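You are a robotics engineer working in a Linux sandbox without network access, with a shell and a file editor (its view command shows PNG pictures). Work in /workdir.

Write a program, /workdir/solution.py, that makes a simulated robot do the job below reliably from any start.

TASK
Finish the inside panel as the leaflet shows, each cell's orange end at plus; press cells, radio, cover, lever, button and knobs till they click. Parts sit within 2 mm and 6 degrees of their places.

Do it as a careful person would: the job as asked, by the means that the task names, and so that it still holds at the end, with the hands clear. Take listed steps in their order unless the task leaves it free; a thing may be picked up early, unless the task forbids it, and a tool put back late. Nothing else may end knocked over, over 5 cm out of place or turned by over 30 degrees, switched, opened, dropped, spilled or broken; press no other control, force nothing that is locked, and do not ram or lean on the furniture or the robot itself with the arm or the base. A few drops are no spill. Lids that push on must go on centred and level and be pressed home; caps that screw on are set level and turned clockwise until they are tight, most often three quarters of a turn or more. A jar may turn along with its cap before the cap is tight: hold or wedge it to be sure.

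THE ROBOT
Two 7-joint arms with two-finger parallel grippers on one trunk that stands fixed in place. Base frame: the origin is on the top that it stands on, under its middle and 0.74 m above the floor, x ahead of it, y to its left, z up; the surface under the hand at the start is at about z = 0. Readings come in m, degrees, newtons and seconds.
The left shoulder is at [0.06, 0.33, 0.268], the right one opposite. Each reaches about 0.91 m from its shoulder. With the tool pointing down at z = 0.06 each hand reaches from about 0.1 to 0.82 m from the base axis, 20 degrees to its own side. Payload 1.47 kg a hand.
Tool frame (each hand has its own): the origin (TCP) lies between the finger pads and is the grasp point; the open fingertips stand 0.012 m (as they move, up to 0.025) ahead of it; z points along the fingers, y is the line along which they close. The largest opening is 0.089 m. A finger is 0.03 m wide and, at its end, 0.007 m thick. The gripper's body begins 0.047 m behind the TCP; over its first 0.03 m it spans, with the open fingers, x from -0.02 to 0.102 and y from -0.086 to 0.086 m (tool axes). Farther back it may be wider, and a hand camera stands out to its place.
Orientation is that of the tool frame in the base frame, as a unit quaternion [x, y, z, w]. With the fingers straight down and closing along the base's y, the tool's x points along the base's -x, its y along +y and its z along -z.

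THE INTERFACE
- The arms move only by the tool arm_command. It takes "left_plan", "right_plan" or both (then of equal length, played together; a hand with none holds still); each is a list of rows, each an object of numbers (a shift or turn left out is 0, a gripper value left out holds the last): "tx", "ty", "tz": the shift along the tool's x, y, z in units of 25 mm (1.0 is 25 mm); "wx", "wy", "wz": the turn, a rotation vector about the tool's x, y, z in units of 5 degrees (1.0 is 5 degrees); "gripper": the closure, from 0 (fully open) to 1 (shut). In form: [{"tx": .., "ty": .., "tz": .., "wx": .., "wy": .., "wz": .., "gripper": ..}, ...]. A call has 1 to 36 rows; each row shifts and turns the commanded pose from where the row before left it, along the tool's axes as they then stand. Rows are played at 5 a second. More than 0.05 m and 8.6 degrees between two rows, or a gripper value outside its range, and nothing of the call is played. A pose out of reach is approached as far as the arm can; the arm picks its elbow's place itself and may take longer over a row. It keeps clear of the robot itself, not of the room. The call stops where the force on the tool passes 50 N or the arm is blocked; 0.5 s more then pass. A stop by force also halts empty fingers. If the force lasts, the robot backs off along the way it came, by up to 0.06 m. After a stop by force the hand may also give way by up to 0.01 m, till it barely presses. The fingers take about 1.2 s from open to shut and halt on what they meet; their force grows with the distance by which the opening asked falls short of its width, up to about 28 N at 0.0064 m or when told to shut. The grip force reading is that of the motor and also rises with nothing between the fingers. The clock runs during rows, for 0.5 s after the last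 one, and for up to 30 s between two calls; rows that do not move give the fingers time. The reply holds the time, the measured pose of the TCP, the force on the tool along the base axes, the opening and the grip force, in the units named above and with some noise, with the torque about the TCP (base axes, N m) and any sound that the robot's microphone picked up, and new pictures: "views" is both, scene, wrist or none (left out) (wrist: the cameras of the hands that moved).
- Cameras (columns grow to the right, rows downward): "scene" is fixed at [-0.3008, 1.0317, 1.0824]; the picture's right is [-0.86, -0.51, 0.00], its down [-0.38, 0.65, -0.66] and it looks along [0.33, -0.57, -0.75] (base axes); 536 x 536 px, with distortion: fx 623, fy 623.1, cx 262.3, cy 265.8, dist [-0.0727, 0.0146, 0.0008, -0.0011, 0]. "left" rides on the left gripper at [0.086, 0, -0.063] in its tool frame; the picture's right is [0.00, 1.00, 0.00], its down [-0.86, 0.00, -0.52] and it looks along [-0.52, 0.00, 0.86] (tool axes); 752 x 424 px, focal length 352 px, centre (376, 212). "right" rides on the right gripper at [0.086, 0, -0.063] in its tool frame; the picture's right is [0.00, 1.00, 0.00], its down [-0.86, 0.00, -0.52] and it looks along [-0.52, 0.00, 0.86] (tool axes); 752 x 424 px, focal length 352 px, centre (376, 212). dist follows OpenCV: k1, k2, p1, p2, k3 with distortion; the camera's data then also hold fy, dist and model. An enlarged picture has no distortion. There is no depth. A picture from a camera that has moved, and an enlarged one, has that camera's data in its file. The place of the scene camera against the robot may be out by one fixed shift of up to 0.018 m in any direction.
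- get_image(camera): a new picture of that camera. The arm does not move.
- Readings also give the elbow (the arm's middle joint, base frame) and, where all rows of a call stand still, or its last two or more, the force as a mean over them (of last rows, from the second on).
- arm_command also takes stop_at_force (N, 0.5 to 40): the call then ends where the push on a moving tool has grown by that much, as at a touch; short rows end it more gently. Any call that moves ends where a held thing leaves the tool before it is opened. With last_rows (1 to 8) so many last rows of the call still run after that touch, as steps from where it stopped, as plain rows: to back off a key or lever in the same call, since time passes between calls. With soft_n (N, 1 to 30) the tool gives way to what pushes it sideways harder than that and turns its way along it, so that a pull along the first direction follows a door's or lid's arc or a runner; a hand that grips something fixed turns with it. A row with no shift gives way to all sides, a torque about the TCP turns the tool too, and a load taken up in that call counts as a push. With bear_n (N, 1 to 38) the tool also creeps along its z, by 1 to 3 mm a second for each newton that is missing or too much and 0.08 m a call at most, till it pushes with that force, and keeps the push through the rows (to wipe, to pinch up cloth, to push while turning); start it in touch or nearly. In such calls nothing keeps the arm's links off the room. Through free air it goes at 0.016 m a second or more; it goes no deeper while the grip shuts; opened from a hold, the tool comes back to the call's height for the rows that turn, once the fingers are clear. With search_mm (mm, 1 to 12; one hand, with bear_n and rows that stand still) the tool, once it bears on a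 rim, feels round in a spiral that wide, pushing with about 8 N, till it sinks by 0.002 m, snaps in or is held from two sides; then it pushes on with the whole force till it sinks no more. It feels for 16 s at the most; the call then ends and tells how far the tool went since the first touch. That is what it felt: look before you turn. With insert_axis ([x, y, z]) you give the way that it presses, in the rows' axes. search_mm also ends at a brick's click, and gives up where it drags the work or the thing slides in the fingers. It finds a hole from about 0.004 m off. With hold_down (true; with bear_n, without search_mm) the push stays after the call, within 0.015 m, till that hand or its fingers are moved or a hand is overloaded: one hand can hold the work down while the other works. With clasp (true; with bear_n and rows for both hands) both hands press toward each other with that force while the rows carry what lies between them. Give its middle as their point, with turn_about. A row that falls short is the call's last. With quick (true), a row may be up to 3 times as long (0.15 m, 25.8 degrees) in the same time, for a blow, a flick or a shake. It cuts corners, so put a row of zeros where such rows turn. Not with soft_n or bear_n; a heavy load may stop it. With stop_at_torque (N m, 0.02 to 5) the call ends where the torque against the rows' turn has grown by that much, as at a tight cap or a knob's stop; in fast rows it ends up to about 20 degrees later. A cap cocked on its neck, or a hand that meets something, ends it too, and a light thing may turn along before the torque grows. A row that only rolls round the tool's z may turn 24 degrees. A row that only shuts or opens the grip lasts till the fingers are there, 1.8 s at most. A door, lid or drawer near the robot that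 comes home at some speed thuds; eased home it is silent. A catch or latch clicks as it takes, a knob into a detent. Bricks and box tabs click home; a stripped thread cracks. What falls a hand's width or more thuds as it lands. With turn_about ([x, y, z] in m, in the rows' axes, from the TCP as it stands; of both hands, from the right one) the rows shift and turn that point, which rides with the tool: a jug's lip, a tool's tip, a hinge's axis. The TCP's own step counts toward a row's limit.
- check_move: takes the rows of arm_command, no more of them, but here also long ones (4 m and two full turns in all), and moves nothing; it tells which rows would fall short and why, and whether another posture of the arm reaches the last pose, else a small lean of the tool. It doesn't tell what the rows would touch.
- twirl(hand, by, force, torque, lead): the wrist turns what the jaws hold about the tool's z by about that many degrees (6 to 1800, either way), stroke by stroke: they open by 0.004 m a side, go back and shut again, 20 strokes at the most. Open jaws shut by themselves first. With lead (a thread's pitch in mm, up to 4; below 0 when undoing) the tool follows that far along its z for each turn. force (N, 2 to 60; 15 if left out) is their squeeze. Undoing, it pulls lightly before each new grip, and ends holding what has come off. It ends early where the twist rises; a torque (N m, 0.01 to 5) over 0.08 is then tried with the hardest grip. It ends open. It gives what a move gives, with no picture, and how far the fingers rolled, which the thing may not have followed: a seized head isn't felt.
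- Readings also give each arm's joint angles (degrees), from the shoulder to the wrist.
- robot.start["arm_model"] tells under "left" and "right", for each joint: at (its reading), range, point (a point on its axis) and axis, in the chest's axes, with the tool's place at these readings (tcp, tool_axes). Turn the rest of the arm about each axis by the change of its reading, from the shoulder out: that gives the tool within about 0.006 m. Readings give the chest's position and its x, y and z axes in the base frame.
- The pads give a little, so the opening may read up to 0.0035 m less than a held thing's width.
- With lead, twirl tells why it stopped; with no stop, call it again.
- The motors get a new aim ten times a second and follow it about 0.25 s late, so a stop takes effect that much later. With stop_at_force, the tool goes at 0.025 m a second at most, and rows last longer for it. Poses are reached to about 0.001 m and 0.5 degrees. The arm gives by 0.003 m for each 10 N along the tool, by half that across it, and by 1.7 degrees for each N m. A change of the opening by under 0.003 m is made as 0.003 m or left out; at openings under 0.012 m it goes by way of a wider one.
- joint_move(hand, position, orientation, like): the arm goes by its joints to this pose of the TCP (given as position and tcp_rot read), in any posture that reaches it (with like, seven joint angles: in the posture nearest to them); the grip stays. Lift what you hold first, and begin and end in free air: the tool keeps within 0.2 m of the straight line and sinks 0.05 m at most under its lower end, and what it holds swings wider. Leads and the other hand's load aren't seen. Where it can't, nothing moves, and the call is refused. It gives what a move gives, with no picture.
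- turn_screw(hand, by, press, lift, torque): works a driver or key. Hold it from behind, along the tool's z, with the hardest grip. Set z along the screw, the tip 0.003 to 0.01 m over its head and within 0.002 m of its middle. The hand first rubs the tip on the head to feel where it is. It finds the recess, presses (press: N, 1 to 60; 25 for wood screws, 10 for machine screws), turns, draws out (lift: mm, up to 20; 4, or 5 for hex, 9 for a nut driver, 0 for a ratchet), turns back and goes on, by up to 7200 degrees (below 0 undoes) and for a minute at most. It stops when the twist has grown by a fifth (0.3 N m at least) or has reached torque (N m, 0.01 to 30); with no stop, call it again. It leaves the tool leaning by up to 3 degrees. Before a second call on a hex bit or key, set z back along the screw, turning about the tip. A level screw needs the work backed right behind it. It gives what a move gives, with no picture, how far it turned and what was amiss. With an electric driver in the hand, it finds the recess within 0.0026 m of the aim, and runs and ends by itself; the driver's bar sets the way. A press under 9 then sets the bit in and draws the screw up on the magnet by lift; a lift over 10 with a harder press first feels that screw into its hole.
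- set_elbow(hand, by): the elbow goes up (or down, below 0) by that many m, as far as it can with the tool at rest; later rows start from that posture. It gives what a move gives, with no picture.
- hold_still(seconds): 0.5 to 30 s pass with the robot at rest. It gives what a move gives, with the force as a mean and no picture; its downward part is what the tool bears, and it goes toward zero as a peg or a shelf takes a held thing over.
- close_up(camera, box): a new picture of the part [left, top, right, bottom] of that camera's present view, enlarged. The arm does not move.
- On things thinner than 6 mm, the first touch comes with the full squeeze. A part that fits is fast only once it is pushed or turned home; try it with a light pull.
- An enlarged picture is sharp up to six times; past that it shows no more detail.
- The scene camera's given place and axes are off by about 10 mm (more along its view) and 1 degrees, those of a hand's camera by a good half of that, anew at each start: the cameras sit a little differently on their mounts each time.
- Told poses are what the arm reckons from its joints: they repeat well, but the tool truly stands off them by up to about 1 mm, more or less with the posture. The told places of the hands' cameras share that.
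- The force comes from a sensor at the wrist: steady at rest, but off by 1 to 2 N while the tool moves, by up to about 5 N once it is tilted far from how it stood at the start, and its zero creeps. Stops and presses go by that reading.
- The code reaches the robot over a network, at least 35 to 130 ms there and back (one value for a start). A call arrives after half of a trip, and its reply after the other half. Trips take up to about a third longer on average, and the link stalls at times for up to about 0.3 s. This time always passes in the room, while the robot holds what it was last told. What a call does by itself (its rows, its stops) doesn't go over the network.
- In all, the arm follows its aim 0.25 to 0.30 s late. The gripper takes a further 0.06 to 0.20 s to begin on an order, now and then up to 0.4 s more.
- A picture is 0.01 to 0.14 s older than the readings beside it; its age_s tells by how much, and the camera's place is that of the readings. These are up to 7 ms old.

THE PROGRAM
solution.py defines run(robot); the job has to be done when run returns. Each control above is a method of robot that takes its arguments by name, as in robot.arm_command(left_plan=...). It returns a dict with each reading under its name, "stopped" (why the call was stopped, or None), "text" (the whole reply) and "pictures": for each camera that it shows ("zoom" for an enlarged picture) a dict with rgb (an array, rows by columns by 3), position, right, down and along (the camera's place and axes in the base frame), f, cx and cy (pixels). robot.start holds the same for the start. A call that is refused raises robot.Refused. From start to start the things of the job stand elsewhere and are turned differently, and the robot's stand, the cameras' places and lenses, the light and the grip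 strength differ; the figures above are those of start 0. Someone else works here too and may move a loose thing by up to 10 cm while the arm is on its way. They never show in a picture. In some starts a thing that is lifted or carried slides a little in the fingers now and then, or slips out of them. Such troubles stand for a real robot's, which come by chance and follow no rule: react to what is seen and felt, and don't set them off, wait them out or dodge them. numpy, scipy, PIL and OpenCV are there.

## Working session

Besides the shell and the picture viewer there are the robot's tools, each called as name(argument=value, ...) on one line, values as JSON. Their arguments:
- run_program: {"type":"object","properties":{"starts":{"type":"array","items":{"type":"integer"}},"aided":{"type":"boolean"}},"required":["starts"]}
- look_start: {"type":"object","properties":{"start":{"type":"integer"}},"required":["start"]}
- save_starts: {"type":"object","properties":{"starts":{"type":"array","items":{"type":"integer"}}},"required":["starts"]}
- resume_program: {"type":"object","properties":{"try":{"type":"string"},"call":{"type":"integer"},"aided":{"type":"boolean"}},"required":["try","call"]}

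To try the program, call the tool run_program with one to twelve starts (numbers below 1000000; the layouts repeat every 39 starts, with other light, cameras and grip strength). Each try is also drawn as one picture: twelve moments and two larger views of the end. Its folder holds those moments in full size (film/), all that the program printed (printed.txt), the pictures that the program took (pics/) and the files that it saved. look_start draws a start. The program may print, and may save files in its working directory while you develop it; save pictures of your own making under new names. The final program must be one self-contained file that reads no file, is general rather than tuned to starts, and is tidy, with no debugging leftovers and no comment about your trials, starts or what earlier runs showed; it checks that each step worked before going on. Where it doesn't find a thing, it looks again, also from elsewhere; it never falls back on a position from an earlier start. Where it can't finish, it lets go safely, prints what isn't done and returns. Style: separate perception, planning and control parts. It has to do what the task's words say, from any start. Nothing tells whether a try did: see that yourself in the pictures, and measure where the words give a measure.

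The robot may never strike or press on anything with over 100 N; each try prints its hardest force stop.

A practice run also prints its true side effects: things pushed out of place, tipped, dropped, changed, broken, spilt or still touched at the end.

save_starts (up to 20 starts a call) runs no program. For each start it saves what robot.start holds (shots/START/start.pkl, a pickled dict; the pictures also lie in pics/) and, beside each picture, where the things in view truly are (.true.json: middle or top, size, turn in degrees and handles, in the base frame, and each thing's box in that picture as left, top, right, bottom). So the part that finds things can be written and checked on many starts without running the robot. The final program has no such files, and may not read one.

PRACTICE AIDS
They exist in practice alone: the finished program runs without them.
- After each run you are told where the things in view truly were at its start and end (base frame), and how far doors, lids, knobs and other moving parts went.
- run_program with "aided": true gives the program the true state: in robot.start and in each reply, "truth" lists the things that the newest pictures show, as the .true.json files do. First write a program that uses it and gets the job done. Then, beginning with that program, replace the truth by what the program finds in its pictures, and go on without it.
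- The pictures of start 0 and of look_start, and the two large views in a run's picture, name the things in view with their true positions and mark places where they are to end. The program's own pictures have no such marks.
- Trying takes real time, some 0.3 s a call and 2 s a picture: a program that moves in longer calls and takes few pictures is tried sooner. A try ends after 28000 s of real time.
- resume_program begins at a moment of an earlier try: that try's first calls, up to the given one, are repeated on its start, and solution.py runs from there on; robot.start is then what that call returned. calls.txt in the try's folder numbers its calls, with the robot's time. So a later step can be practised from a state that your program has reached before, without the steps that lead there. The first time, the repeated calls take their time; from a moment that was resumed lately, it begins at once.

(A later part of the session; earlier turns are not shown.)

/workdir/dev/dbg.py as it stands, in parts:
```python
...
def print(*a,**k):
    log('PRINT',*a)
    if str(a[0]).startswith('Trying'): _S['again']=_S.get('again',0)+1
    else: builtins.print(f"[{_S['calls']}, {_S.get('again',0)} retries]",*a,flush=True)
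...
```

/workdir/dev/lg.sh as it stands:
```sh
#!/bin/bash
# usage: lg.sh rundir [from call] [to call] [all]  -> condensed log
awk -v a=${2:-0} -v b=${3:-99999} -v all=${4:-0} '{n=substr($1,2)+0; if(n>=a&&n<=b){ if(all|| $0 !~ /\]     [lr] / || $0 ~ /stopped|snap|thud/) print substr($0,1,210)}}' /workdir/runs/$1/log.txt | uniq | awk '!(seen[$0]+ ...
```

View /workdir/runs/042_start277/film.png

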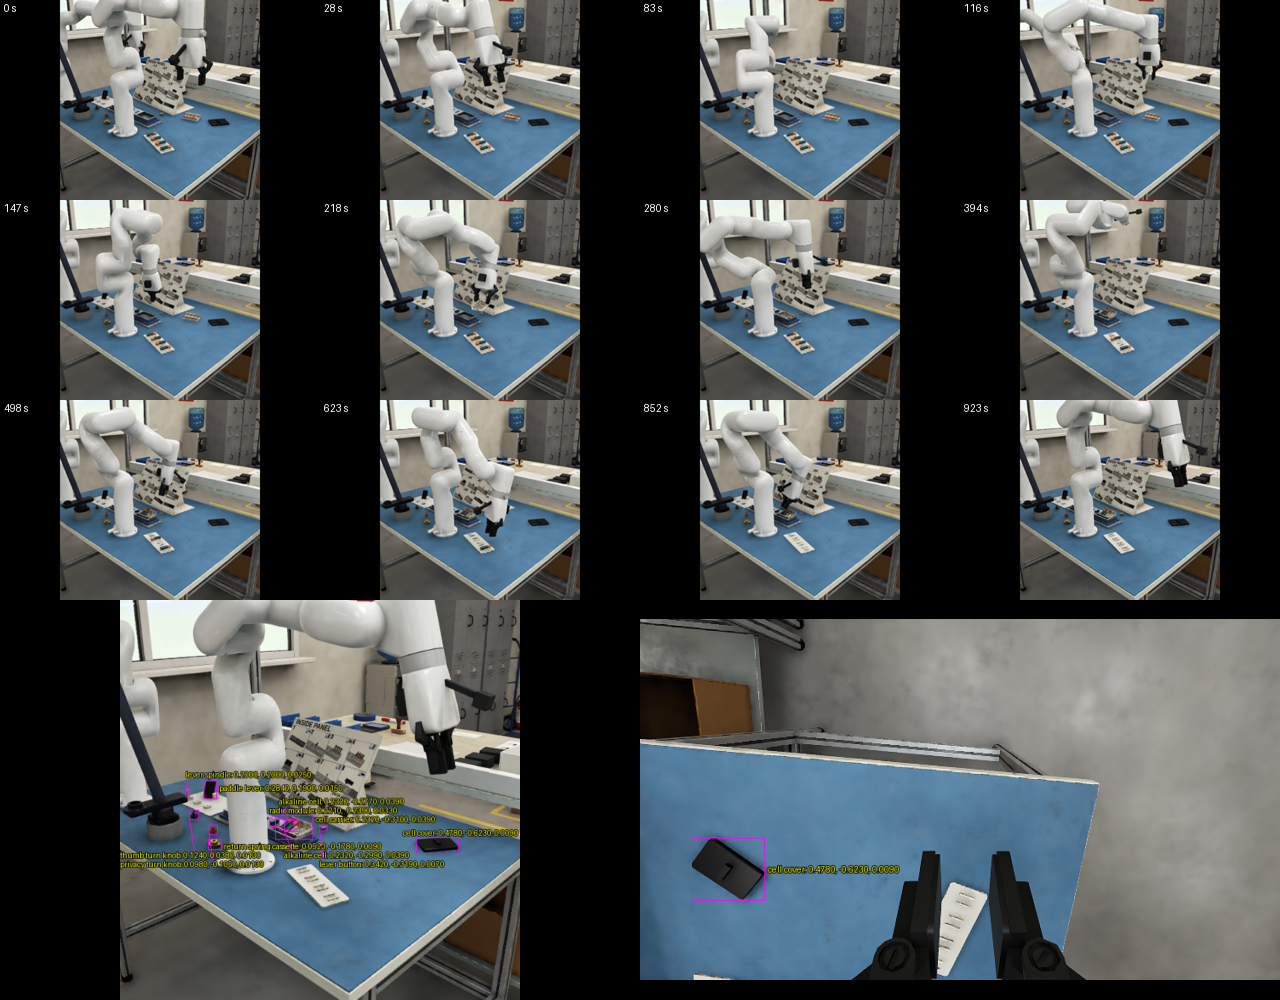

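```bash
cd /workdir && dev/lg.sh 042_start277 176 196 1 | cut -c1-260; ls runs/042_start277 | grep -E '^v01[4-9]|^v020' | grep jpg; cat src/e2_mover.py src/e1_rig.py
```

```text
[176 366.5]   in hand cell [ 0.5 -0.3  0.   0.  -0.1 -0.9] sup 0.68 0.8
[176 366.5] ADVANCE cell
[176 366.5]   plan_put 0s right cost 6.1 tilt 30 w 14.1 open 18 short 9 grip [ 19.4   0.3  25.5 173.6  -1.6 -46.3]
[177 369.3]     r joint_move p [ 224.3 -433.5  123. ] e [ 0.1 -0.2  0.1] gap 14.1 F [-0.3  0.9  1.1]   
[178 371.4]     r joint_move p [ 240.2 -298.2  102.3] e [-0.   0.2 -0.3] gap 14.1 F [-0.7 -0.7 -0.1]   
[179 372.5]     r rows3  p [ 240.1 -299.    88.9] e [-0.1 -0.6  0.3] gap 14.1 F [-0.7 -0.7 -0.1]   
[181 372.5]   in hand cell [ 0.  -0.  -0.   0.1  0.2 -0. ] sup 0.66 0.77
[181 372.5]   socket housing moved [ 0.6 -0.  -0.  -0.  -0.  -0.1] sup [0.71, 0.75] base [ 0.3  0.7 -0.3  0.1 -0.1 -0.3] at [ 221.7 -298.    29.8]
[182 375.0]     r rows3  p [ 241.1 -298.2   75.2] e [ 0.  -0.3 -0.1] gap 14.1 F [-0.8 -0.7  0. ]   
[183 376.8]     r rows8 stop_at_force=6 p [ 240.7 -298.3   71.2] e [0. 0. 0.] gap 14.1 F [-0.9 -0.6 -0.3] stopped in row 6 (  
[184 385.1]     r rows4 bear_n=6 search_mm=3.5 p [ 239.9 -300.1   56.9] e [0. 0. 0.] gap 14.1 F [-0.8  0.   1.4] stopped in row 4 (right hand): it sank and bears again, or is held from two sides; the com  mande
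[184 385.1]   lowered to 1.78
[185 386.3]     r grip 0.80 p [ 239.8 -300.3   57.1] e [-0.1 -0.2  0.2] gap 17.6 F [-0.9 -2.2  1.1]   
[186 388.1]     r rows6  p [ 254.9 -299.8  107.8] e [-0.2  0.4  0. ] gap 18.1 F [-0.7 -0.6  0. ]   
[186 388.1] ADVANCE cell
[186 388.1]   plan_press 0s right cost 9.1 tilt 10 w 0.0 open 0 short 0.0 grip [  2.5  -0.9  25.1 -99.7 142.4 -12.5]
[187 389.9]     r grip 1.00 p [ 255.  -299.8  107.8] e [-0.1  0.4  0. ] gap 0.0 F [-0.7 -0.6  0. ]   
[188 390.9]     r joint_move p [ 254.5 -299.8  132.9] e [-0.2 -0.5  0.4] gap 0.0 F [-0.8 -0.6 -0.1]   
[189 394.0]     r joint_move p [ 521.4 -178.9  549.7] e [-0.3  0.6 -0.9] gap 0.0 F [-0.9  2.4  3.1]   
[190 396.3]     r joint_move p [ 223.6 -299.2  104. ] e [-0.6 -0.3 -1.1] gap 0.0 F [ 0.  -0.1 -0.2]   
[191 397.5]     r rows3  p [ 223.7 -298.9   82.9] e [-0.5  0.  -0.2] gap 0.0 F [-0.2  0.3  0.2]   
[192 400.2]     r rows15 stop_at_force=14 p [ 224.1 -298.4   69.6] e [0. 0. 0.] gap 0.0 F [-1.7 -0.7  2.3] stopped in row 11  snap 
[193 402.2]     r rows11 stop_at_force=28 p [ 224.5 -297.4   69.8] e [0. 0. 0.] gap 0.0 F [-1.5  0.   4.1] stopped in row 7 (  
[194 404.5]     r rows14 stop_at_force=40 p [ 224.9 -297.4   69.8] e [0. 0. 0.] gap 0.0 F [-1.2  0.5  6. ] stopped in row 9 (  
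[195 406.1]     r rows7 stop_at_force=40 p [ 225.7 -296.9   69.7] e [0. 0. 0.] gap 0.0 F [-2.2 -0.1  8.2] stopped in row 5 (  
[196 407.9]     r rows6  p [ 220.  -294.8  122.6] e [-0.7  0.3 -1.6] gap 0.0 F [-0.1  0.2  0. ]   
[196 407.9] PRINT Trying again: the cell is not home.
[196 407.9] ADVANCE cell
v0143_in_cell.jpg
v0143_sock0.jpg
v0143_sock1.jpg
v0164_rec_cell.jpg
v0168_pre_cell.jpg
v0176_in_cell.jpg
v0181_in_cell.jpg
v0181_sock0.jpg
v0181_sock1.jpg
v0202_sea0_cell.jpg
v0202_sea1_cell.jpg
v0207_sea0_cell.jpg
v0207_sea1_cell.jpg
v0209_sea0_cell.jpg
v0209_sea1_cell.jpg
# ======================================================================================
# Control: the arms' ways
# ======================================================================================

class Mover:
    """Brings the arms to their stands and away again."""

    def __init__(self, rig, planner):
        self.rig, self.planner, self.world = rig, planner, rig.world
        self.trails = {hand: [] for hand in OTHER}      # the postures that each arm came through last

    def go(self, hand, posture, slack=2.0):
        if self.world.stands_in(hand, posture, slack):
            return
        way = self.planner.plan_way(hand, posture, self.trails[hand])
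        if way is None:
            raise Blocked(f'no free way for the {hand} arm')
        for posture in way:
            self.trails[hand] = self.trails[hand][-7:] + [self.world.postures[hand]]
            if self.rig.swing(hand, posture)['stopped']:
                raise Blocked(f'the {hand} arm was stopped on its way')

    def clear(self, hand, posture):
        """Sends an arm to a resting posture, after the other one if that is in its way."""
        with contextlib.suppress(Blocked):
            if self.world.stands_in(hand, posture, 8) or not self.planner.space(hand).crowds(posture):
                return self.go(hand, posture, slack=8)
        self.go(OTHER[hand], self.planner.rests(OTHER[hand])[0], slack=8)
        return self.go(hand, posture, slack=8)

    def take_up(self, stand):
        if stand is None:
            raise Blocked('no posture found for the next move')
        if not self.world.loads[stand.hand] and abs(self.world.gaps[stand.hand] - stand.opened) > 1.5:
            self.rig.set_gap(stand.hand, stand.opened)
        try:
            if stand.rest is not None:
                self.clear(OTHER[stand.hand], stand.rest)
            self.go(stand.hand, stand.before)
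        except Blocked:
            self.planner.refused.append((stand.hand, stand.tool))
            raise

    def check(self, stand, *targets):
        """Asks the robot whether the hand can go on to these poses; if not, the stand is not planned again."""
        if not self.rig.can_slide(stand.hand, *targets):
            self.planner.refused.append((stand.hand, stand.tool))
            raise Blocked(f'the {stand.hand} hand would not arrive')

    def reach(self, stand, target, step=12.0, tolerance=4.0, **options):
        """A straight move that has to arrive; where it doesn't, the stand is not planned again."""
        self.rig.slide(stand.hand, target, step=step, pause=0 if options else 1, **options)
        if not np.less(apart(self.rig.tool(stand.hand), target), (tolerance, 2.5)).all():
            self.planner.refused.append((stand.hand, stand.tool))
            raise Blocked(f'the {stand.hand} hand did not arrive')

    def withdraw(self, hand, back=30.0, up=25.0):
        """Back along the fingers, then up."""
        behind = self.rig.aims[hand] @ shift(z=-back)
        self.rig.slide(hand, behind, shift(z=up) @ behind, step=12)

    def park(self):
        for hand in OTHER:
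            self.clear(hand, self.planner.rests(hand)[0])
# ======================================================================================
# Control: the robot's commands
# ======================================================================================

class Setback(Exception):
    """A step did not go as planned; it may be tried again."""


class Blocked(Setback):
    """An arm cannot go the way that was planned."""


class GiveUp(Exception):
    """The job cannot be finished."""


class Rig:
    """The robot in millimetres and poses. It keeps the world's record of the arms up to date."""

    def __init__(self, robot, world):
        self.robot, self.world = robot, world
        self.mounts = {hand: CAMERA for hand in OTHER}
        self.gains = {hand: np.ones(3) for hand in OTHER}
        self.readings, self.clicks = {}, 0
        self.note(robot.start)
        self.aims = {hand: self.tool(hand) for hand in OTHER}

    def note(self, reply):
        self.readings.update(reply)
        self.clicks += any(sound in str(reply.get('heard')) for sound in ('snap', 'click'))
        for hand in OTHER:
            self.world.postures[hand] = np.array(self.readings[f'{hand}_joint angles'], float)
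            self.world.gaps[hand] = float(np.clip(self.readings[f'{hand}_finger_gap'] * 1000, 0, FULL_GAP))

    def call(self, control, aims=(), **arguments):
        """Aims are the commanded poses that the call should leave; rows count from them, not from the measured ones."""
        try:
            reply = getattr(self.robot, control)(**arguments)
        except self.robot.Refused as refusal:
            raise Blocked(f'the robot refused {control}: {refusal}') from None
        self.note(reply)
        for hand, aim in dict(aims).items():
            followed = not reply['stopped'] and np.less(apart(aim, self.tool(hand)), (3.5, 1.5)).all()
            self.aims[hand] = aim if followed else self.tool(hand)
        for hand, load in self.world.loads.items():
            if load and abs(self.world.gaps[hand] - load.width) > min(2.5, load.width / 2):
                self.note_slip(hand, load)
        return reply

    def note_slip(self, hand, load):
        """The gap has changed round a load: once the fingers have shut, it tells whether they still hold it."""
        self.note(self.robot.hold_still(seconds=2))
        load.width, load.sound = self.world.gaps[hand], False
        if load.width > 1.2:
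            raise Setback(f'the {load.kind.name} has turned in the fingers')
        self.world.loads[hand] = None
        self.world.lose(load.kind, self.tool(hand) @ load.in_tool)
        raise Setback(f'the {load.kind.name} slipped out of the fingers')

    def tool(self, hand):
        rotation = Rotation.from_quat(self.readings[f'{hand}_tcp_rot']).as_matrix()
        return pose(np.array(self.readings[f'{hand}_position']) * 1000, rotation)

    def force(self, hand):
        return np.array(self.readings[f'{hand}_contact_force'], float)

    @staticmethod
    def steps(corners, step):
        """Shifts and turns that lead straight from each pose to the next, each of at most step mm."""
        poses = corners[:1]
        for start, target in zip(corners, corners[1:]):
            way = untwist(inverse(start) @ target)
            count = int(max(norm(way[:3]) / step, norm(way[3:]) / min(step, 8))) + 1
            poses += [start @ twist(way * (k + 1) / count) for k in range(count)]
        return [untwist(inverse(a) @ b) for a, b in zip(poses, poses[1:])]

    @staticmethod
    def row(step):
        return dict(zip(('tx', 'ty', 'tz', 'wx', 'wy', 'wz'), (step / np.repeat((25, 5), 3)).tolist()))

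    def play(self, hand, steps, **options):
        for k in range(0, len(steps), 36):
            aim = functools.reduce(np.matmul, map(twist, steps[k:k + 36]), self.aims[hand])
            rows = list(map(self.row, steps[k:k + 36]))
            reply = self.call('arm_command', {hand: aim}, **{f'{hand}_plan': rows}, **options)
            if reply['stopped']:
                break
        return reply

    def slide(self, hand, *targets, step=20.0, pause=0, **options):
        return self.play(hand, self.steps([self.aims[hand], *targets], step) + [np.zeros(6)] * pause, **options)

    def can_slide(self, hand, *targets):
        """Whether the robot expects to pass these poses, one after the other."""
        rows = list(map(self.row, self.steps([self.aims[hand], *targets], 12)))
        return 'fall short' not in self.robot.check_move(**{f'{hand}_plan': rows[:36]})['text']

    def set_gap(self, hand, gap, pause=0):
        rows = [{'gripper': float(np.clip(1 - gap / FULL_GAP, 0, 1))}] + [{}] * pause
        return self.call('arm_command', {hand: self.aims[hand]}, **{f'{hand}_plan': rows})

    def swing(self, hand, posture, halvings=4):
        """Goes straight in the joints. A way that the robot refuses is gone in halves, a short one by rows."""
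        tool = self.world.arms[hand].tool(posture)
        try:
            return self.call('joint_move', {hand: tool}, hand=hand, position=(tool[:3, 3] / 1000).tolist(),
                             orientation=Rotation.from_matrix(tool[:3, :3]).as_quat().tolist(), like=posture.tolist())
        except Blocked:
            if np.abs(posture - self.world.postures[hand]) @ JOINT_WEIGHTS < 35 and self.can_slide(hand, tool):
                return self.slide(hand, tool, step=12)
            if not halvings:
                raise
        reply = self.swing(hand, (self.world.postures[hand] + posture) / 2, halvings - 1)
        return reply if reply['stopped'] else self.swing(hand, posture, halvings - 1)

    def look(self, hand, points=None, margin=4.0):
        """A picture from the hand's camera, enlarged to show the given points with a margin round them."""
        if points is None:
            picture = self.call('get_image', camera=hand)['pictures'][hand]
        else:
            local = carry(inverse(self.tool(hand) @ self.mounts[hand]), points)
            depth = np.maximum(local[:, 2:], 20)
            pixels = np.concatenate([(local[:, :2] + side * margin) / depth for side in (1, -1)]) * FOCAL + PICTURE / 2
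            low, high = np.clip([pixels.min(axis=0), pixels.max(axis=0)], 0, PICTURE)
            half = PICTURE / 2 * np.clip(((high - low) / PICTURE).max(), 1 / 6, 1)
            middle = np.clip((low + high) / 2, half, PICTURE - half)
            box = np.r_[middle - half, middle + half].round().astype(int).tolist()
            picture = self.call('close_up', camera=hand, box=box)['pictures']['zoom']
        return View(picture, self.tool(hand)[:3, 3], self.mounts[hand], self.gains[hand])
```

```bash
cd /workdir && cat runs/042_start277/calls.txt | sed -n 180,188p | cut -c1-500; python3 - <<'E'
import cv2,numpy as np
R='runs/042_start277/'
ims=[cv2.imread(R+f) for f in('v0181_in_cell.jpg','v0181_sock0.jpg','v0202_sea0_cell.jpg','v0202_sea1_cell.jpg')]
print([i.shape for i in ims])
H=max(i.shape[0] for i in ims);W=max(i.shape[1] for i in ims)
M=np.zeros((2*H,2*W,3),np.uint8)
for k,i in enumerate(ims): M[k//2*H:k//2*H+i.shape[0],k%2*W:k%2*W+i.shape[1]]=i
cv2.imwrite('dev/m1.png',M)
E
```

```text
180 372.6 s get_image
181 372.7 s close_up
182 375.0 s arm_command
183 376.8 s arm_command
184 385.1 s arm_command
185 386.3 s arm_command
186 388.1 s arm_command
187 389.9 s arm_command
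188 390.9 s joint_move
[(424, 752, 3), (424, 752, 3), (424, 752, 3), (424, 752, 3)]
```

View /workdir/dev/m1.png

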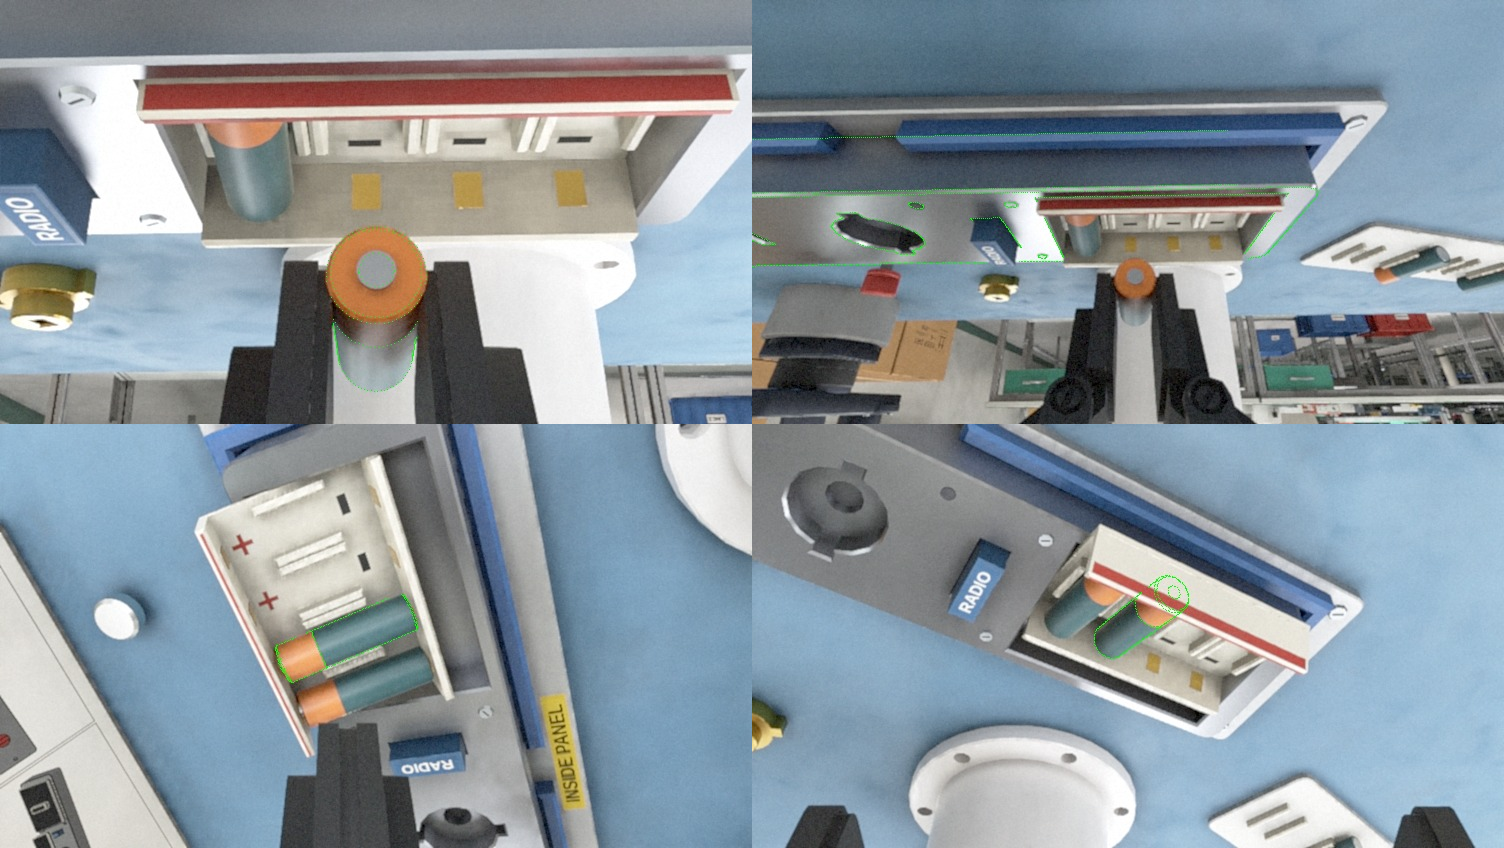

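```bash
cd /workdir && for f in runs/0[2-4]*/log.txt; do awk -v f=$f '/ADVANCE/{k=$4} /plan_put/{pp=$0} /search_mm/{s=1} /lowered to/{ if(s){ match(pp,/tilt [0-9]+/); t=substr(pp,RSTART,RLENGTH); match(pp,/short [0-9]+/); print substr(f,6,14),$1,k,t,substr(pp,RSTART,RLENGTH),"->",$NF}; s=0} /Trying again/{ if(s) print substr(f,6,14),$1,k,"FAIL",$0; s=0}' $f; done | cut -c1-150; echo; cat runs/0[2-4]*/log.txt | awk '/ADVANCE/{k=$4} /lowered to/{n[k]++} END{for(k in n) print k,n[k]}'
```

```text
024_start78/lo [90 radio tilt 1 short 0 -> 1.12
025_start83/lo [70 radio tilt 1 short 0 -> -0.61
025_start83/lo [148 carrier tilt 1 short 4 -> 2.27
026_start79/lo [461 privacy tilt 1 short 0 -> 0.95
026_start80/lo [74 radio tilt 0 short 0 -> -0.5
026_start80/lo [358 button tilt 0 short 0 -> 0.74
026_start80/lo [388 privacy tilt 14 short 0 -> 1.1
026_start80/lo [440 thumb tilt 0 short 0 -> 1.08
026_start83/lo [70 radio tilt 1 short 0 -> -0.72
026_start83/lo [308 lever FAIL [308 647.7] PRINT Trying again: the lever did not find its socket.
026_start83/lo [349 button tilt 0 short 0 -> 1.59
026_start83/lo [382 privacy tilt 1 short 0 -> 1.28
029_start117/l [283 spindle tilt 14 short 4 -> 1.0
029_start117/l [306 lever tilt 15 short 0 -> 0.11
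029_start117/l [374 privacy tilt 14 short 0 -> 1.03
029_start117/l [405 thumb tilt 15 short 0 -> 1.21
029_start120/l [362 button tilt 0 short 0 -> 1.21
029_start120/l [389 privacy tilt 0 short 0 -> 1.65
029_start120/l [424 thumb tilt 1 short 0 -> 1.75
029_start121/l [106 radio tilt 0 short 0 -> 0.6
029_start121/l [388 cassette tilt 15 short 0 -> -0.44
029_start121/l [415 spindle tilt 15 short 4 -> 1.64
029_start121/l [497 button tilt 0 short 0 -> 0.55
029_start121/l [544 thumb tilt 0 short 0 -> 1.88
029_start123/l [81 radio tilt 1 short 0 -> -1.1
029_start123/l [324 spindle tilt 1 short 4 -> 0.76
029_start123/l [374 button tilt 0 short 0 -> 1.69
029_start124/l [107 carrier tilt 0 short 0 -> -0.11
029_start124/l [359 button tilt 0 short 0 -> 1.63
029_start124/l [392 privacy tilt 15 short 0 -> 1.93
029_start124/l [418 thumb tilt 15 short 0 -> 1.46
029_start125/l [428 button tilt 0 short 0 -> 1.06
029_start125/l [455 privacy tilt 2 short 0 -> 0.53
029_start126/l [78 radio tilt 1 short 0 -> 0.08
029_start126/l [410 privacy tilt 14 short 0 -> 1.48
029_start127/l [71 radio tilt 1 short 0 -> -0.03
029_start128/l [73 radio tilt 1 short 0 -> -0.74
029_start128/l [457 button tilt 0 short 0 -> 1.3
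029_start139/l [75 radio tilt 0 short 0 -> -0.34
029_start139/l [106 carrier tilt 30 short 4 -> 2.62
029_start139/l [377 button tilt 0 short 0 -> 0.97
029_start139/l [406 privacy tilt 1 short 0 -> 1.7
029_start139/l [440 thumb tilt 0 short 0 -> 1.77
029_start142/l [71 radio tilt 1 short 0 -> 0.38
029_start142/l [95 carrier tilt 15 short 4 -> 2.6
029_start142/l [444 button tilt 0 short 0 -> 1.17
029_start142/l [477 privacy tilt 1 short 0 -> 2.44
029_start147/l [98 carrier tilt 0 short 2 -> 1.82
029_start147/l [429 button tilt 0 short 0 -> 1.06
029_start147/l [466 privacy tilt 45 short 0 -> -0.03
029_start147/l [491 thumb tilt 1 short 0 -> 2.26
031_start166/l [72 radio tilt 1 short 0 -> -0.11
031_start166/l [279 cassette tilt 0 short 0 -> -0.79
031_start166/l [412 button tilt 1 short 0 -> 0.98
031_start169/l [250 cell FAIL [250 506.4] PRINT Trying again: the cell jammed in its socket.
031_start169/l [256 cell tilt 20 short 9 -> 9.6
031_start170/l [75 radio tilt 1 short 0 -> -0.44
031_start170/l [355 button tilt 15 short 0 -> 0.9
031_start170/l [406 thumb tilt 2 short 0 -> 1.8
031_start171/l [76 radio tilt 1 short 0 -> -0.49
031_start172/l [70 radio tilt 0 short 0 -> -0.42
031_start172/l [268 cassette tilt 14 short 0 -> -1.1
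031_start172/l [410 button tilt 0 short 0 -> -0.64
031_start172/l [457 thumb tilt 15 short 0 -> 0.55
031_start173/l [267 cassette tilt 0 short 0 -> -0.18
031_start173/l [441 thumb tilt 30 short 0 -> 0.57
031_start174/l [398 button tilt 0 short 0 -> 1.19
031_start175/l [75 radio tilt 1 short 0 -> -0.73
031_start175/l [297 cell FAIL [297 605.6] PRINT Trying again: the cell jammed in its socket.
031_start175/l [304 cell tilt 20 short 9 -> 10.92
031_start176/l [76 radio tilt 1 short 0 -> -0.11
031_start176/l [361 button tilt 1 short 0 -> 0.9
031_start176/l [394 privacy tilt 1 short 0 -> 2.04
031_start176/l [420 thumb tilt 0 short 0 -> 1.83
031_start177/l [420 thumb tilt 0 short 0 -> 1.59
031_start179/l [79 radio tilt 1 short 0 -> -0.59
031_start179/l [105 carrier tilt 1 short 2 -> 2.13
031_start179/l [332 lever tilt 30 short 0 -> -0.3
031_start179/l [357 button tilt 0 short 0 -> 0.42
031_start179/l [391 privacy tilt 14 short 0 -> 0.9
032_start180/l [297 cassette tilt 1 short 0 -> -0.49
032_start180/l [346 lever tilt 0 short 0 -> 1.55
032_start180/l [380 button tilt 15 short 0 -> 0.97
032_start180/l [409 privacy tilt 15 short 0 -> 1.3
032_start182/l [163 radio tilt 1 short 0 -> 0.44
032_start182/l [185 carrier tilt 0 short 4 -> 3.07
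032_start182/l [453 button tilt 15 short 0 -> -0.1
032_start182/l [480 privacy tilt 1 short 0 -> 2.39
032_start183/l [290 cassette tilt 0 short 0 -> -0.61
032_start183/l [398 privacy tilt 29 short 0 -> 1.87
032_start184/l [271 cassette tilt 1 short 0 -> -1.12
032_start184/l [426 button tilt 0 short 0 -> 1.11
032_start184/l [479 thumb tilt 1 short 0 -> 2.03
032_start185/l [70 radio tilt 2 short 0 -> -0.45
032_start185/l [333 lever tilt 0 short 0 -> -0.37
032_start185/l [359 button tilt 0 short 0 -> 1.2
032_start185/l [389 privacy tilt 15 short 0 -> 1.53
032_start187/l [302 cassette tilt 1 short 0 -> -0.61
032_start187/l [398 button tilt 0 short 0 -> 0.93
032_start187/l [463 thumb tilt 1 short 0 -> 2.58
032_start189/l [173 carrier tilt 0 short 4 -> 2.33
032_start189/l [464 lever tilt 0 short 0 -> 1.7
032_start191/l [75 radio tilt 1 short 0 -> 0.86
032_start191/l [97 carrier tilt 0 short 4 -> 2.18
032_start191/l [414 button FAIL [414 843.5] PRINT Trying again: the button did not find its socket.
032_start191/l [446 privacy tilt 1 short 0 -> 0.72
032_start192/l [75 radio tilt 1 short 0 -> -0.4
032_start192/l [354 button tilt 1 short 0 -> 1.19
032_start192/l [382 privacy tilt 1 short 0 -> -0.05
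032_start193/l [72 radio tilt 1 short 0 -> -0.48
032_start193/l [138 carrier FAIL [138 333.9] PRINT Trying again: the carrier did not find its socket.
032_start193/l [366 spindle tilt 14 short 4 -> 1.47
032_start193/l [461 lever FAIL [461 1123.6] PRINT Trying again: the lever did not find its socket.
032_start193/l [524 button tilt 0 short 0 -> 0.5
032_start193/l [556 privacy tilt 2 short 0 -> 1.35
032_start193/l [588 thumb tilt 0 short 0 -> 0.68
033_start195/l [74 radio tilt 0 short 3 -> 4.47
033_start195/l [309 spindle tilt 15 short 4 -> 1.34
033_start195/l [482 privacy tilt 14 short 0 -> 1.1
033_start195/l [510 thumb tilt 14 short 0 -> 0.73
033_start197/l [106 radio tilt 1 short 0 -> 0.05
033_start197/l [533 thumb tilt 14 short 0 -> 1.05
033_start200/l [74 radio tilt 1 short 0 -> -0.18
033_start200/l [358 button tilt 0 short 0 -> 1.5
033_start200/l [414 privacy tilt 15 short 0 -> -0.2
033_start200/l [470 thumb tilt 1 short 0 -> 1.77
033_start206/l [96 radio tilt 0 short 0 -> -0.13
033_start206/l [389 button tilt 1 short 0 -> -0.08
033_start210/l [287 spindle tilt 14 short 4 -> 1.86
033_start210/l [414 privacy tilt 15 short 0 -> 1.48
033_start210/l [442 thumb tilt 14 short 0 -> 1.23
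033_start214/l [294 cassette tilt 0 short 0 -> -0.46
033_start214/l [402 button tilt 0 short 0 -> 0.09
033_start214/l [436 privacy tilt 1 short 0 -> 1.77
033_start214/l [467 thumb tilt 0 short 0 -> 3.62
033_start219/l [70 radio tilt 1 short 0 -> -0.12
033_start219/l [258 cassette tilt 1 short 0 -> -0.69
033_start219/l [278 spindle tilt 1 short 4 -> 0.2
033_start219/l [329 button tilt 15 short 0 -> 0.81
033_start227/l [74 radio tilt 1 short 0 -> -0.87
033_start227/l [311 spindle tilt 14 short 4 -> 1.14
033_start227/l [364 button tilt 0 short 0 -> 0.95
033_start227/l [390 privacy tilt 13 short 0 -> 0.85
033_start227/l [423 thumb tilt 15 short 0 -> 0.74
033_start229/l [345 button tilt 1 short 0 -> 1.28
033_start229/l [386 privacy tilt 0 short 0 -> 2.88
033_start229/l [413 thumb tilt 0 short 0 -> 1.08
033_start232/l [81 radio tilt 0 short 0 -> -0.03
033_start232/l [109 carrier tilt 30 short 4 -> 3.91
033_start232/l [445 thumb tilt 0 short 0 -> 1.99
033_start233/l [332 lever tilt 0 short 0 -> -0.39
033_start233/l [356 button tilt 0 short 0 -> 1.05
033_start233/l [384 privacy tilt 1 short 0 -> 1.23
033_start233/l [414 thumb tilt 0 short 0 -> 1.14
038_start252/l [72 radio tilt 1 short 0 -> 0.02
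038_start259/l [72 radio tilt 1 short 0 -> -0.45
038_start259/l [410 button tilt 0 short 0 -> 1.77
038_start259/l [439 privacy tilt 1 short 0 -> 2.95
038_start259/l [467 thumb tilt 0 short 0 -> 2.42
038_start303/l [69 radio tilt 1 short 0 -> 0.02
039_start264/l [383 privacy tilt 45 short 0 -> 0.66
039_start264/l [414 thumb tilt 1 short 0 -> 1.87
040_start252/l [299 cassette tilt 15 short 0 -> -0.49
040_start252/l [658 button tilt 0 short 0 -> 0.38
040_start252/l [682 privacy tilt 0 short 0 -> 0.75
040_start252/l [706 thumb tilt 16 short 0 -> 1.95
041_start264/l [358 button tilt 0 short 0 -> 0.76
041_start264/l [390 privacy tilt 44 short 0 -> 1.04
042_start266/l [78 radio tilt 0 short 0 -> -0.41
042_start267/l [101 radio tilt 1 short 0 -> -0.98
042_start267/l [329 spindle tilt 14 short 4 -> 0.64
042_start267/l [349 lever tilt 1 short 0 -> 0.3
042_start267/l [378 button tilt 1 short 0 -> 0.47
042_start268/l [275 cassette tilt 0 short 3 -> 0.37
042_start268/l [390 privacy tilt 1 short 0 -> 2.73
042_start269/l [80 radio tilt 1 short 0 -> -0.71
042_start269/l [278 cassette tilt 1 short 3 -> -0.3
042_start269/l [360 button tilt 0 short 0 -> 0.88
042_start270/l [74 radio tilt 1 short 0 -> 0.9
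042_start271/l [489 privacy tilt 1 short 0 -> 2.26
042_start271/l [518 thumb tilt 1 short 0 -> 2.32
042_start272/l [76 radio tilt 1 short 0 -> -0.41
042_start272/l [98 carrier tilt 1 short 4 -> 1.89
042_start272/l [368 privacy tilt 1 short 0 -> 2.28
042_start272/l [626 thumb tilt 5 short 0 -> -0.18
042_start275/l [270 cassette tilt 1 short 3 -> 0.24
042_start276/l [93 radio tilt 1 short 0 -> 0.97
042_start276/l [444 privacy tilt 1 short 0 -> 1.53
042_start277/l [184 cell tilt 30 short 9 -> 1.78
042_start342/l [291 spindle tilt 1 short 4 -> -0.16
042_start342/l [398 privacy tilt 44 short 0 -> -0.16
042_start342/l [426 thumb tilt 1 short 0 -> 2.02

spindle 63
privacy 60
cell 266
cassette 63
radio 71
thumb 59
carrier 71
lever 62
button 60
cover 64
```

```bash
cd /workdir && grep -E "PRINT|SURVEY|ADVANCE|search|look round" runs/042_start272/log.txt | cut -c1-170 | uniq | sed -n 1,140p | awk '!/ADVANCE/ || !(s[$4]++)'
```

```text
[35 48.4] SURVEY 15s [('EASEL', [586.0, 90.0]), ('FIXTURE', [269.0, 151.0]), ('HOUSING', [269.0, 151.0]), ('PARTS_BOARD', [237.0, 462.0]), ('CELL_BOARD', [128.0, -72.0])]
[35 48.4] ADVANCE radio
[75 161.7]     l rows4 bear_n=6 search_mm=3.5 p [270.4 110.8  66.1] e [0. 0. 0.] gap 10.0 F [ 0.9 -0.8  0.9] stopped in row 4 (left hand): it sank and bears again, or is 
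[78 167.2] ADVANCE carrier
[98 224.6]     l rows4 bear_n=6 search_mm=3.5 p [269.3  39.6  56.6] e [0. 0. 0.] gap 58.0 F [-0.9  0.   6.7]   
[105 236.6] ADVANCE cell
[221 443.1] ADVANCE cover
[243 479.8] ADVANCE cassette
[263 520.3] ADVANCE spindle
[267 527.1] PRINT Trying again: the spindle lies a little otherwise than it seemed.
[290 563.4] ADVANCE lever
[319 619.1] ADVANCE button
[348 679.6] ADVANCE privacy knob
[367 722.0]     l rows4 bear_n=6 search_mm=3.5 p [267.4 266.8  66.6] e [0. 0. 0.] gap 7.5 F [ 0.1 -0.4  0.7] stopped in row 4 (left hand): it sank and bears again, or is 
[377 739.3] ADVANCE thumb knob
[388 758.1] PRINT Trying again: the thumb knob slipped out of the fingers.
[389 758.1]   look round False [([297.0, 353.0], [10.0, 38.0])]
[392 762.7]   look round True [([297.0, 353.0], [10.0, 38.0])]
[396 767.4]   search 43s [297. 353.   0.] [10. 38.] thumb knob -> (0.65, array([284.1, 352.7,  21.2]), 116, None)
[398 802.2]   search 160s [297. 353.   0.] [10. 38.] thumb knob -> (0.62, array([286.7, 348.3,  22.3]), 115, None)
[416 856.6] SURVEY 8s [('EASEL', [586.0, 90.0]), ('FIXTURE', [270.0, 151.0]), ('HOUSING', [270.0, 151.0]), ('PARTS_BOARD', [232.0, 462.0]), ('CELL_BOARD', [127.0, -72.0])
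[422 881.7]   search 28s [293. 354.   0.] [12. 50.] thumb knob -> None
[424 916.1]   search 84s [293. 354.   0.] [12. 50.] thumb knob -> (0.67, array([283.6, 350.6,  21.4]), 115, None)
[426 947.9]   look round True [([269.0, 26.0], [27.0, 27.0]), ([269.0, 91.0], [27.0, 27.0]), ([270.0, 151.0], [27.0, 27.0]), ([270.0, 211.0], [27.0, 27.0]), ([270.0, 276.
[429 950.4]   look round True [([269.0, 26.0], [27.0, 27.0]), ([269.0, 91.0], [27.0, 27.0]), ([270.0, 151.0], [27.0, 27.0]), ([270.0, 211.0], [27.0, 27.0]), ([270.0, 276.
[431 950.4]   look round True [([269.0, 26.0], [27.0, 27.0]), ([269.0, 91.0], [27.0, 27.0]), ([270.0, 151.0], [27.0, 27.0]), ([270.0, 211.0], [27.0, 27.0]), ([270.0, 276.
[434 955.2]   look round True [([269.0, 26.0], [27.0, 27.0]), ([269.0, 91.0], [27.0, 27.0]), ([270.0, 151.0], [27.0, 27.0]), ([270.0, 211.0], [27.0, 27.0]), ([270.0, 276.
[436 955.2]   look round True [([269.0, 26.0], [27.0, 27.0]), ([269.0, 91.0], [27.0, 27.0]), ([270.0, 151.0], [27.0, 27.0]), ([270.0, 211.0], [27.0, 27.0]), ([270.0, 276.
[438 955.2]   look round True [([269.0, 26.0], [27.0, 27.0]), ([269.0, 91.0], [27.0, 27.0]), ([270.0, 151.0], [27.0, 27.0]), ([270.0, 211.0], [27.0, 27.0]), ([270.0, 276.
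[441 960.0]   search 43s [269.1  26.2  44. ] [26.8 26.8] thumb knob -> None
[443 991.9]   search 42s [269.3  91.2  35. ] [26.8 26.8] thumb knob -> None
[445 1023.1]   search 34s [269.5 151.2  35. ] [26.8 26.8] thumb knob -> None
[447 1055.3]   search 38s [269.7 211.2  35. ] [26.8 26.8] thumb knob -> None
[449 1088.1]   search 35s [270.  276.2  35. ] [26.8 26.8] thumb knob -> None
[451 1122.9]   search 43s [284. 355.   0.] [10. 28.] thumb knob -> (0.62, array([285. , 353.9,  22.5]), 115, None)
[453 1156.7]   search 157s [269.1  26.2  44. ] [26.8 26.8] thumb knob -> None
[455 1188.6]   search 160s [269.3  91.2  35. ] [26.8 26.8] thumb knob -> None
[457 1219.8]   search 125s [269.5 151.2  35. ] [26.8 26.8] thumb knob -> None
[459 1252.0]   search 134s [269.7 211.2  35. ] [26.8 26.8] thumb knob -> None
[462 1287.5]   search 149s [270.  276.2  35. ] [26.8 26.8] thumb knob -> None
[464 1320.5]   search 151s [284. 355.   0.] [10. 28.] thumb knob -> None
[481 1374.1] SURVEY 8s [('EASEL', [586.0, 90.0]), ('FIXTURE', [270.0, 151.0]), ('HOUSING', [270.0, 151.0]), ('PARTS_BOARD', [230.0, 462.0]), ('CELL_BOARD', [125.0, -72.0]
[489 1404.1]   search 26s [44.6 47.8  0. ] [19.1 43.7] thumb knob -> None
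[498 1458.3]   search 27s [  46.  -256.5    0. ] [11.6 27.5] thumb knob -> None
[500 1492.8]   search 71s [44.6 47.8  0. ] [19.1 43.7] thumb knob -> None
[504 1531.1]   search 34s [200. 344.   0.] [12. 16.] thumb knob -> None
[509 1570.4]   search 69s [  46.  -256.5    0. ] [11.6 27.5] thumb knob -> None
[515 1613.2]   search 72s [200. 344.   0.] [12. 16.] thumb knob -> None
[525 1666.9]   search 25s [172.9 376.2   0. ] [11.6 71.8] thumb knob -> None
[530 1716.7]   search 24s [ 44.8 400.7   0. ] [ 4.9 31. ] thumb knob -> None
[534 1751.6]   search 79s [172.9 376.2   0. ] [11.6 71.8] thumb knob -> None
[539 1792.4]   search 25s [ 84.3 402.9   0. ] [ 5.7 12.6] thumb knob -> None
[541 1825.7]   search 24s [537. 316.   0.] [ 4. 26.] thumb knob -> None
[544 1860.0]   search 70s [ 44.8 400.7   0. ] [ 4.9 31. ] thumb knob -> None
[546 1891.3]   search 26s [104.3 385.4   0. ] [ 3.7 15.6] thumb knob -> None
[548 1922.8]   search 75s [ 84.3 402.9   0. ] [ 5.7 12.6] thumb knob -> None
[551 1958.2]   search 72s [537. 316.   0.] [ 4. 26.] thumb knob -> None
[557 2005.1]   search 72s [104.3 385.4   0. ] [ 3.7 15.6] thumb knob -> None
[561 2050.3]   search 26s [131. 325.   0.] [ 2. 14.] thumb knob -> None
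[563 2082.7]   search 31s [ 93.6 -88.6   0. ] [ 13.8 182.2] thumb knob -> None
[565 2115.0]   search 76s [131. 325.   0.] [ 2. 14.] thumb knob -> None
[569 2163.3]   search 39s [306.2 451.2   0. ] [ 61.1 212.1] thumb knob -> (0.61, array([288.6, 353.4,  22.2]), 114, None)
[571 2195.9]   search 159s [306.2 451.2   0. ] [ 61.1 212.1] thumb knob -> None
[575 2243.3]   search 125s [ 93.6 -88.6   0. ] [ 13.8 182.2] thumb knob -> None
[577 2275.8]   search 61s [150.7 -53.    0. ] [ 72.8 210.8] thumb knob -> None
[584 2331.3]   search 290s [150.7 -53.    0. ] [ 72.8 210.8] thumb knob -> None
[588 2367.1]   search 40s [194.3 529.6   0. ] [112.  206.3] thumb knob -> None
[590 2401.5]   search 169s [194.3 529.6   0. ] [112.  206.3] thumb knob -> None
[594 2438.7] PRINT Trying again: the thumb knob lies a little otherwise than it seemed.
[625 2505.9]     r rows4 bear_n=6 search_mm=3.5 p [272.3 218.7  67. ] e [0. 0. 0.] gap 8.0 F [ 0.8 -1.   2.5] stopped in row 4 (right hand): it sank and bears again, or i
[636 2526.4] PRINT All parts are fitted.
[639 2533.1] PRINT end clock 2533.1 cpu 3796 wall 5980
```

```bash
cd /workdir && for r in 342 271; do echo == $r; grep -E "PRINT|SURVEY|search [0-9]|plan_push|!!" runs/042_start$r/log.txt | cut -c1-150 | uniq; done; grep -c . /dev/null; grep -h "no click" runs/04*/log.txt | head -5; sed -n '/def _wrap/,$p' dev/dbg.py | grep -n -i -A12 "socket" | head -40
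```

```text
== 342
[34 42.9] SURVEY 15s [('EASEL', [583.0, -168.0]), ('FIXTURE', [271.0, -150.0]), ('HOUSING', [271.0, -150.0]), ('PARTS_BOARD', [385.0, 182.0]), ('CELL_
[297 557.0]   plan_push 1s [ 48.  216.8   9.6] ('right cost 5.4 tilt 15 w 0.0 open 0 short 0.0 grip [  3.4   5.9  26.9 -83.3 144.3  11. ]', array([ 10
[302 605.0] PRINT Trying again: the right hand would not arrive.
[302 605.0]   plan_push 1s [ 48.  216.8   9.6] ('right cost 8.2 tilt 15 w 0.0 open 0 short 0.0 grip [   0.     6.8   26.9 -119.3  119.3   15.7]', arra
[306 639.1] PRINT Trying again: the right hand would not arrive.
[306 639.1]   plan_push 1s [ 48.  216.8   9.6] ('right cost 7.6 tilt 30 w 0.0 open 0 short 0.0 grip [   0.2   -0.4   27.8 -139.3   80.4   37.3]', arra
[324 702.7]   search 18s [113.9 186.6   0. ] [35.  90.8] lever -> (0.76, array([103.7, 175.1,   9.1]), 20, None)
[378 826.6]   search 15s [ 183.5 -124.5    0. ] [28.3 29.7] privacy knob -> (0.85, array([ 185.3, -123.3,   12. ]), 90, None)
[419 936.7] PRINT Trying again: the thumb knob has moved in the fingers.
[435 965.3] PRINT All parts are fitted.
[437 971.4] PRINT end clock 971.4 cpu 314 wall 1730
== 271
[35 45.9] SURVEY 15s [('EASEL', [513.0, 121.0]), ('FIXTURE', [220.0, 50.0]), ('HOUSING', [220.0, 50.0]), ('PARTS_BOARD', [217.0, 371.0]), ('CELL_BOARD
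[51 103.6]   !! arm_command the radio slipped out of the fingers
[51 103.6] PRINT Trying again: the radio slipped out of the fingers.
[59 115.7]   search 9s [398.7 394.5   0. ] [25.1 28. ] radio -> (0.94, array([413. , 399.9,   5. ]), 90, [0.0, 0.0])
[121 270.2] PRINT Trying again: the carrier has moved in the fingers.
[264 525.9]   !! arm_command the cover slipped out of the fingers
[264 525.9] PRINT Trying again: the cover slipped out of the fingers.
[270 533.8]   search 17s [ 304.6 -214.4    0. ] [ 66. 100.] cover -> (1.02, array([ 298.4, -214.9,    9. ]), 0, None)
[344 695.5]   search 16s [171.2 297.4   0. ] [ 50.7 105.2] lever -> (0.98, array([180.3, 299. ,  15.7]), 15, None)
[446 983.6]   !! joint_move the privacy knob slipped out of the fingers
[446 983.6] PRINT Trying again: the privacy knob slipped out of the fingers.
[453 992.0]   search 16s [321. -32.   0.] [22. 28.] privacy knob -> (0.84, array([313.7, -31.9,   9.6]), 120, None)
[527 1158.0] PRINT All parts are fitted.
[529 1164.1] PRINT end clock 1164.1 cpu 350 wall 1903
0
56:    log('  socket housing moved',untwist(inverse(housing@seat)@r[0]@seat),'sup',f,'base',untwist(inverse(r[0]@seat)@r[1]),'at',r[1][:3,3])
57-    for k,v in enumerate(views): _save(f'sock{k}',v,[(HOUSING,r[0])],dict(housing=housing,seat=seat))
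58:_wrap(None,'find_socket',_sock)
59-_wrap(Fitter,'lower',lambda r,t,*a:log('  lowered to',round(r,2)))
60-_wrap(Fitter,'press',lambda r,t,s,thing:log('  pressed; clicks',s.rig.clicks-s.earlier_clicks))
61-def _adv(s,kind):
62-    log('ADVANCE',kind.name);pickle.dump(_state(),open(f"s{_S['calls']:04d}.pkl",'wb'))
63-_wrap(Job,'advance',before=_adv)
64-_init=Job.__init__
65-def _i(s,robot):
66-    if RESUME and 'arm_model' not in robot.start: robot.start.update({k:v for k,v in pickle.load(open('/workdir/shots/0/start.pkl','rb')).items() if k not in robot.start})
67-    _init(s,robot);_S['job']=s
68-Job.__init__=_i
69-RESUME=None
70-if os.path.exists('/workdir/dev/resume.txt'):
```

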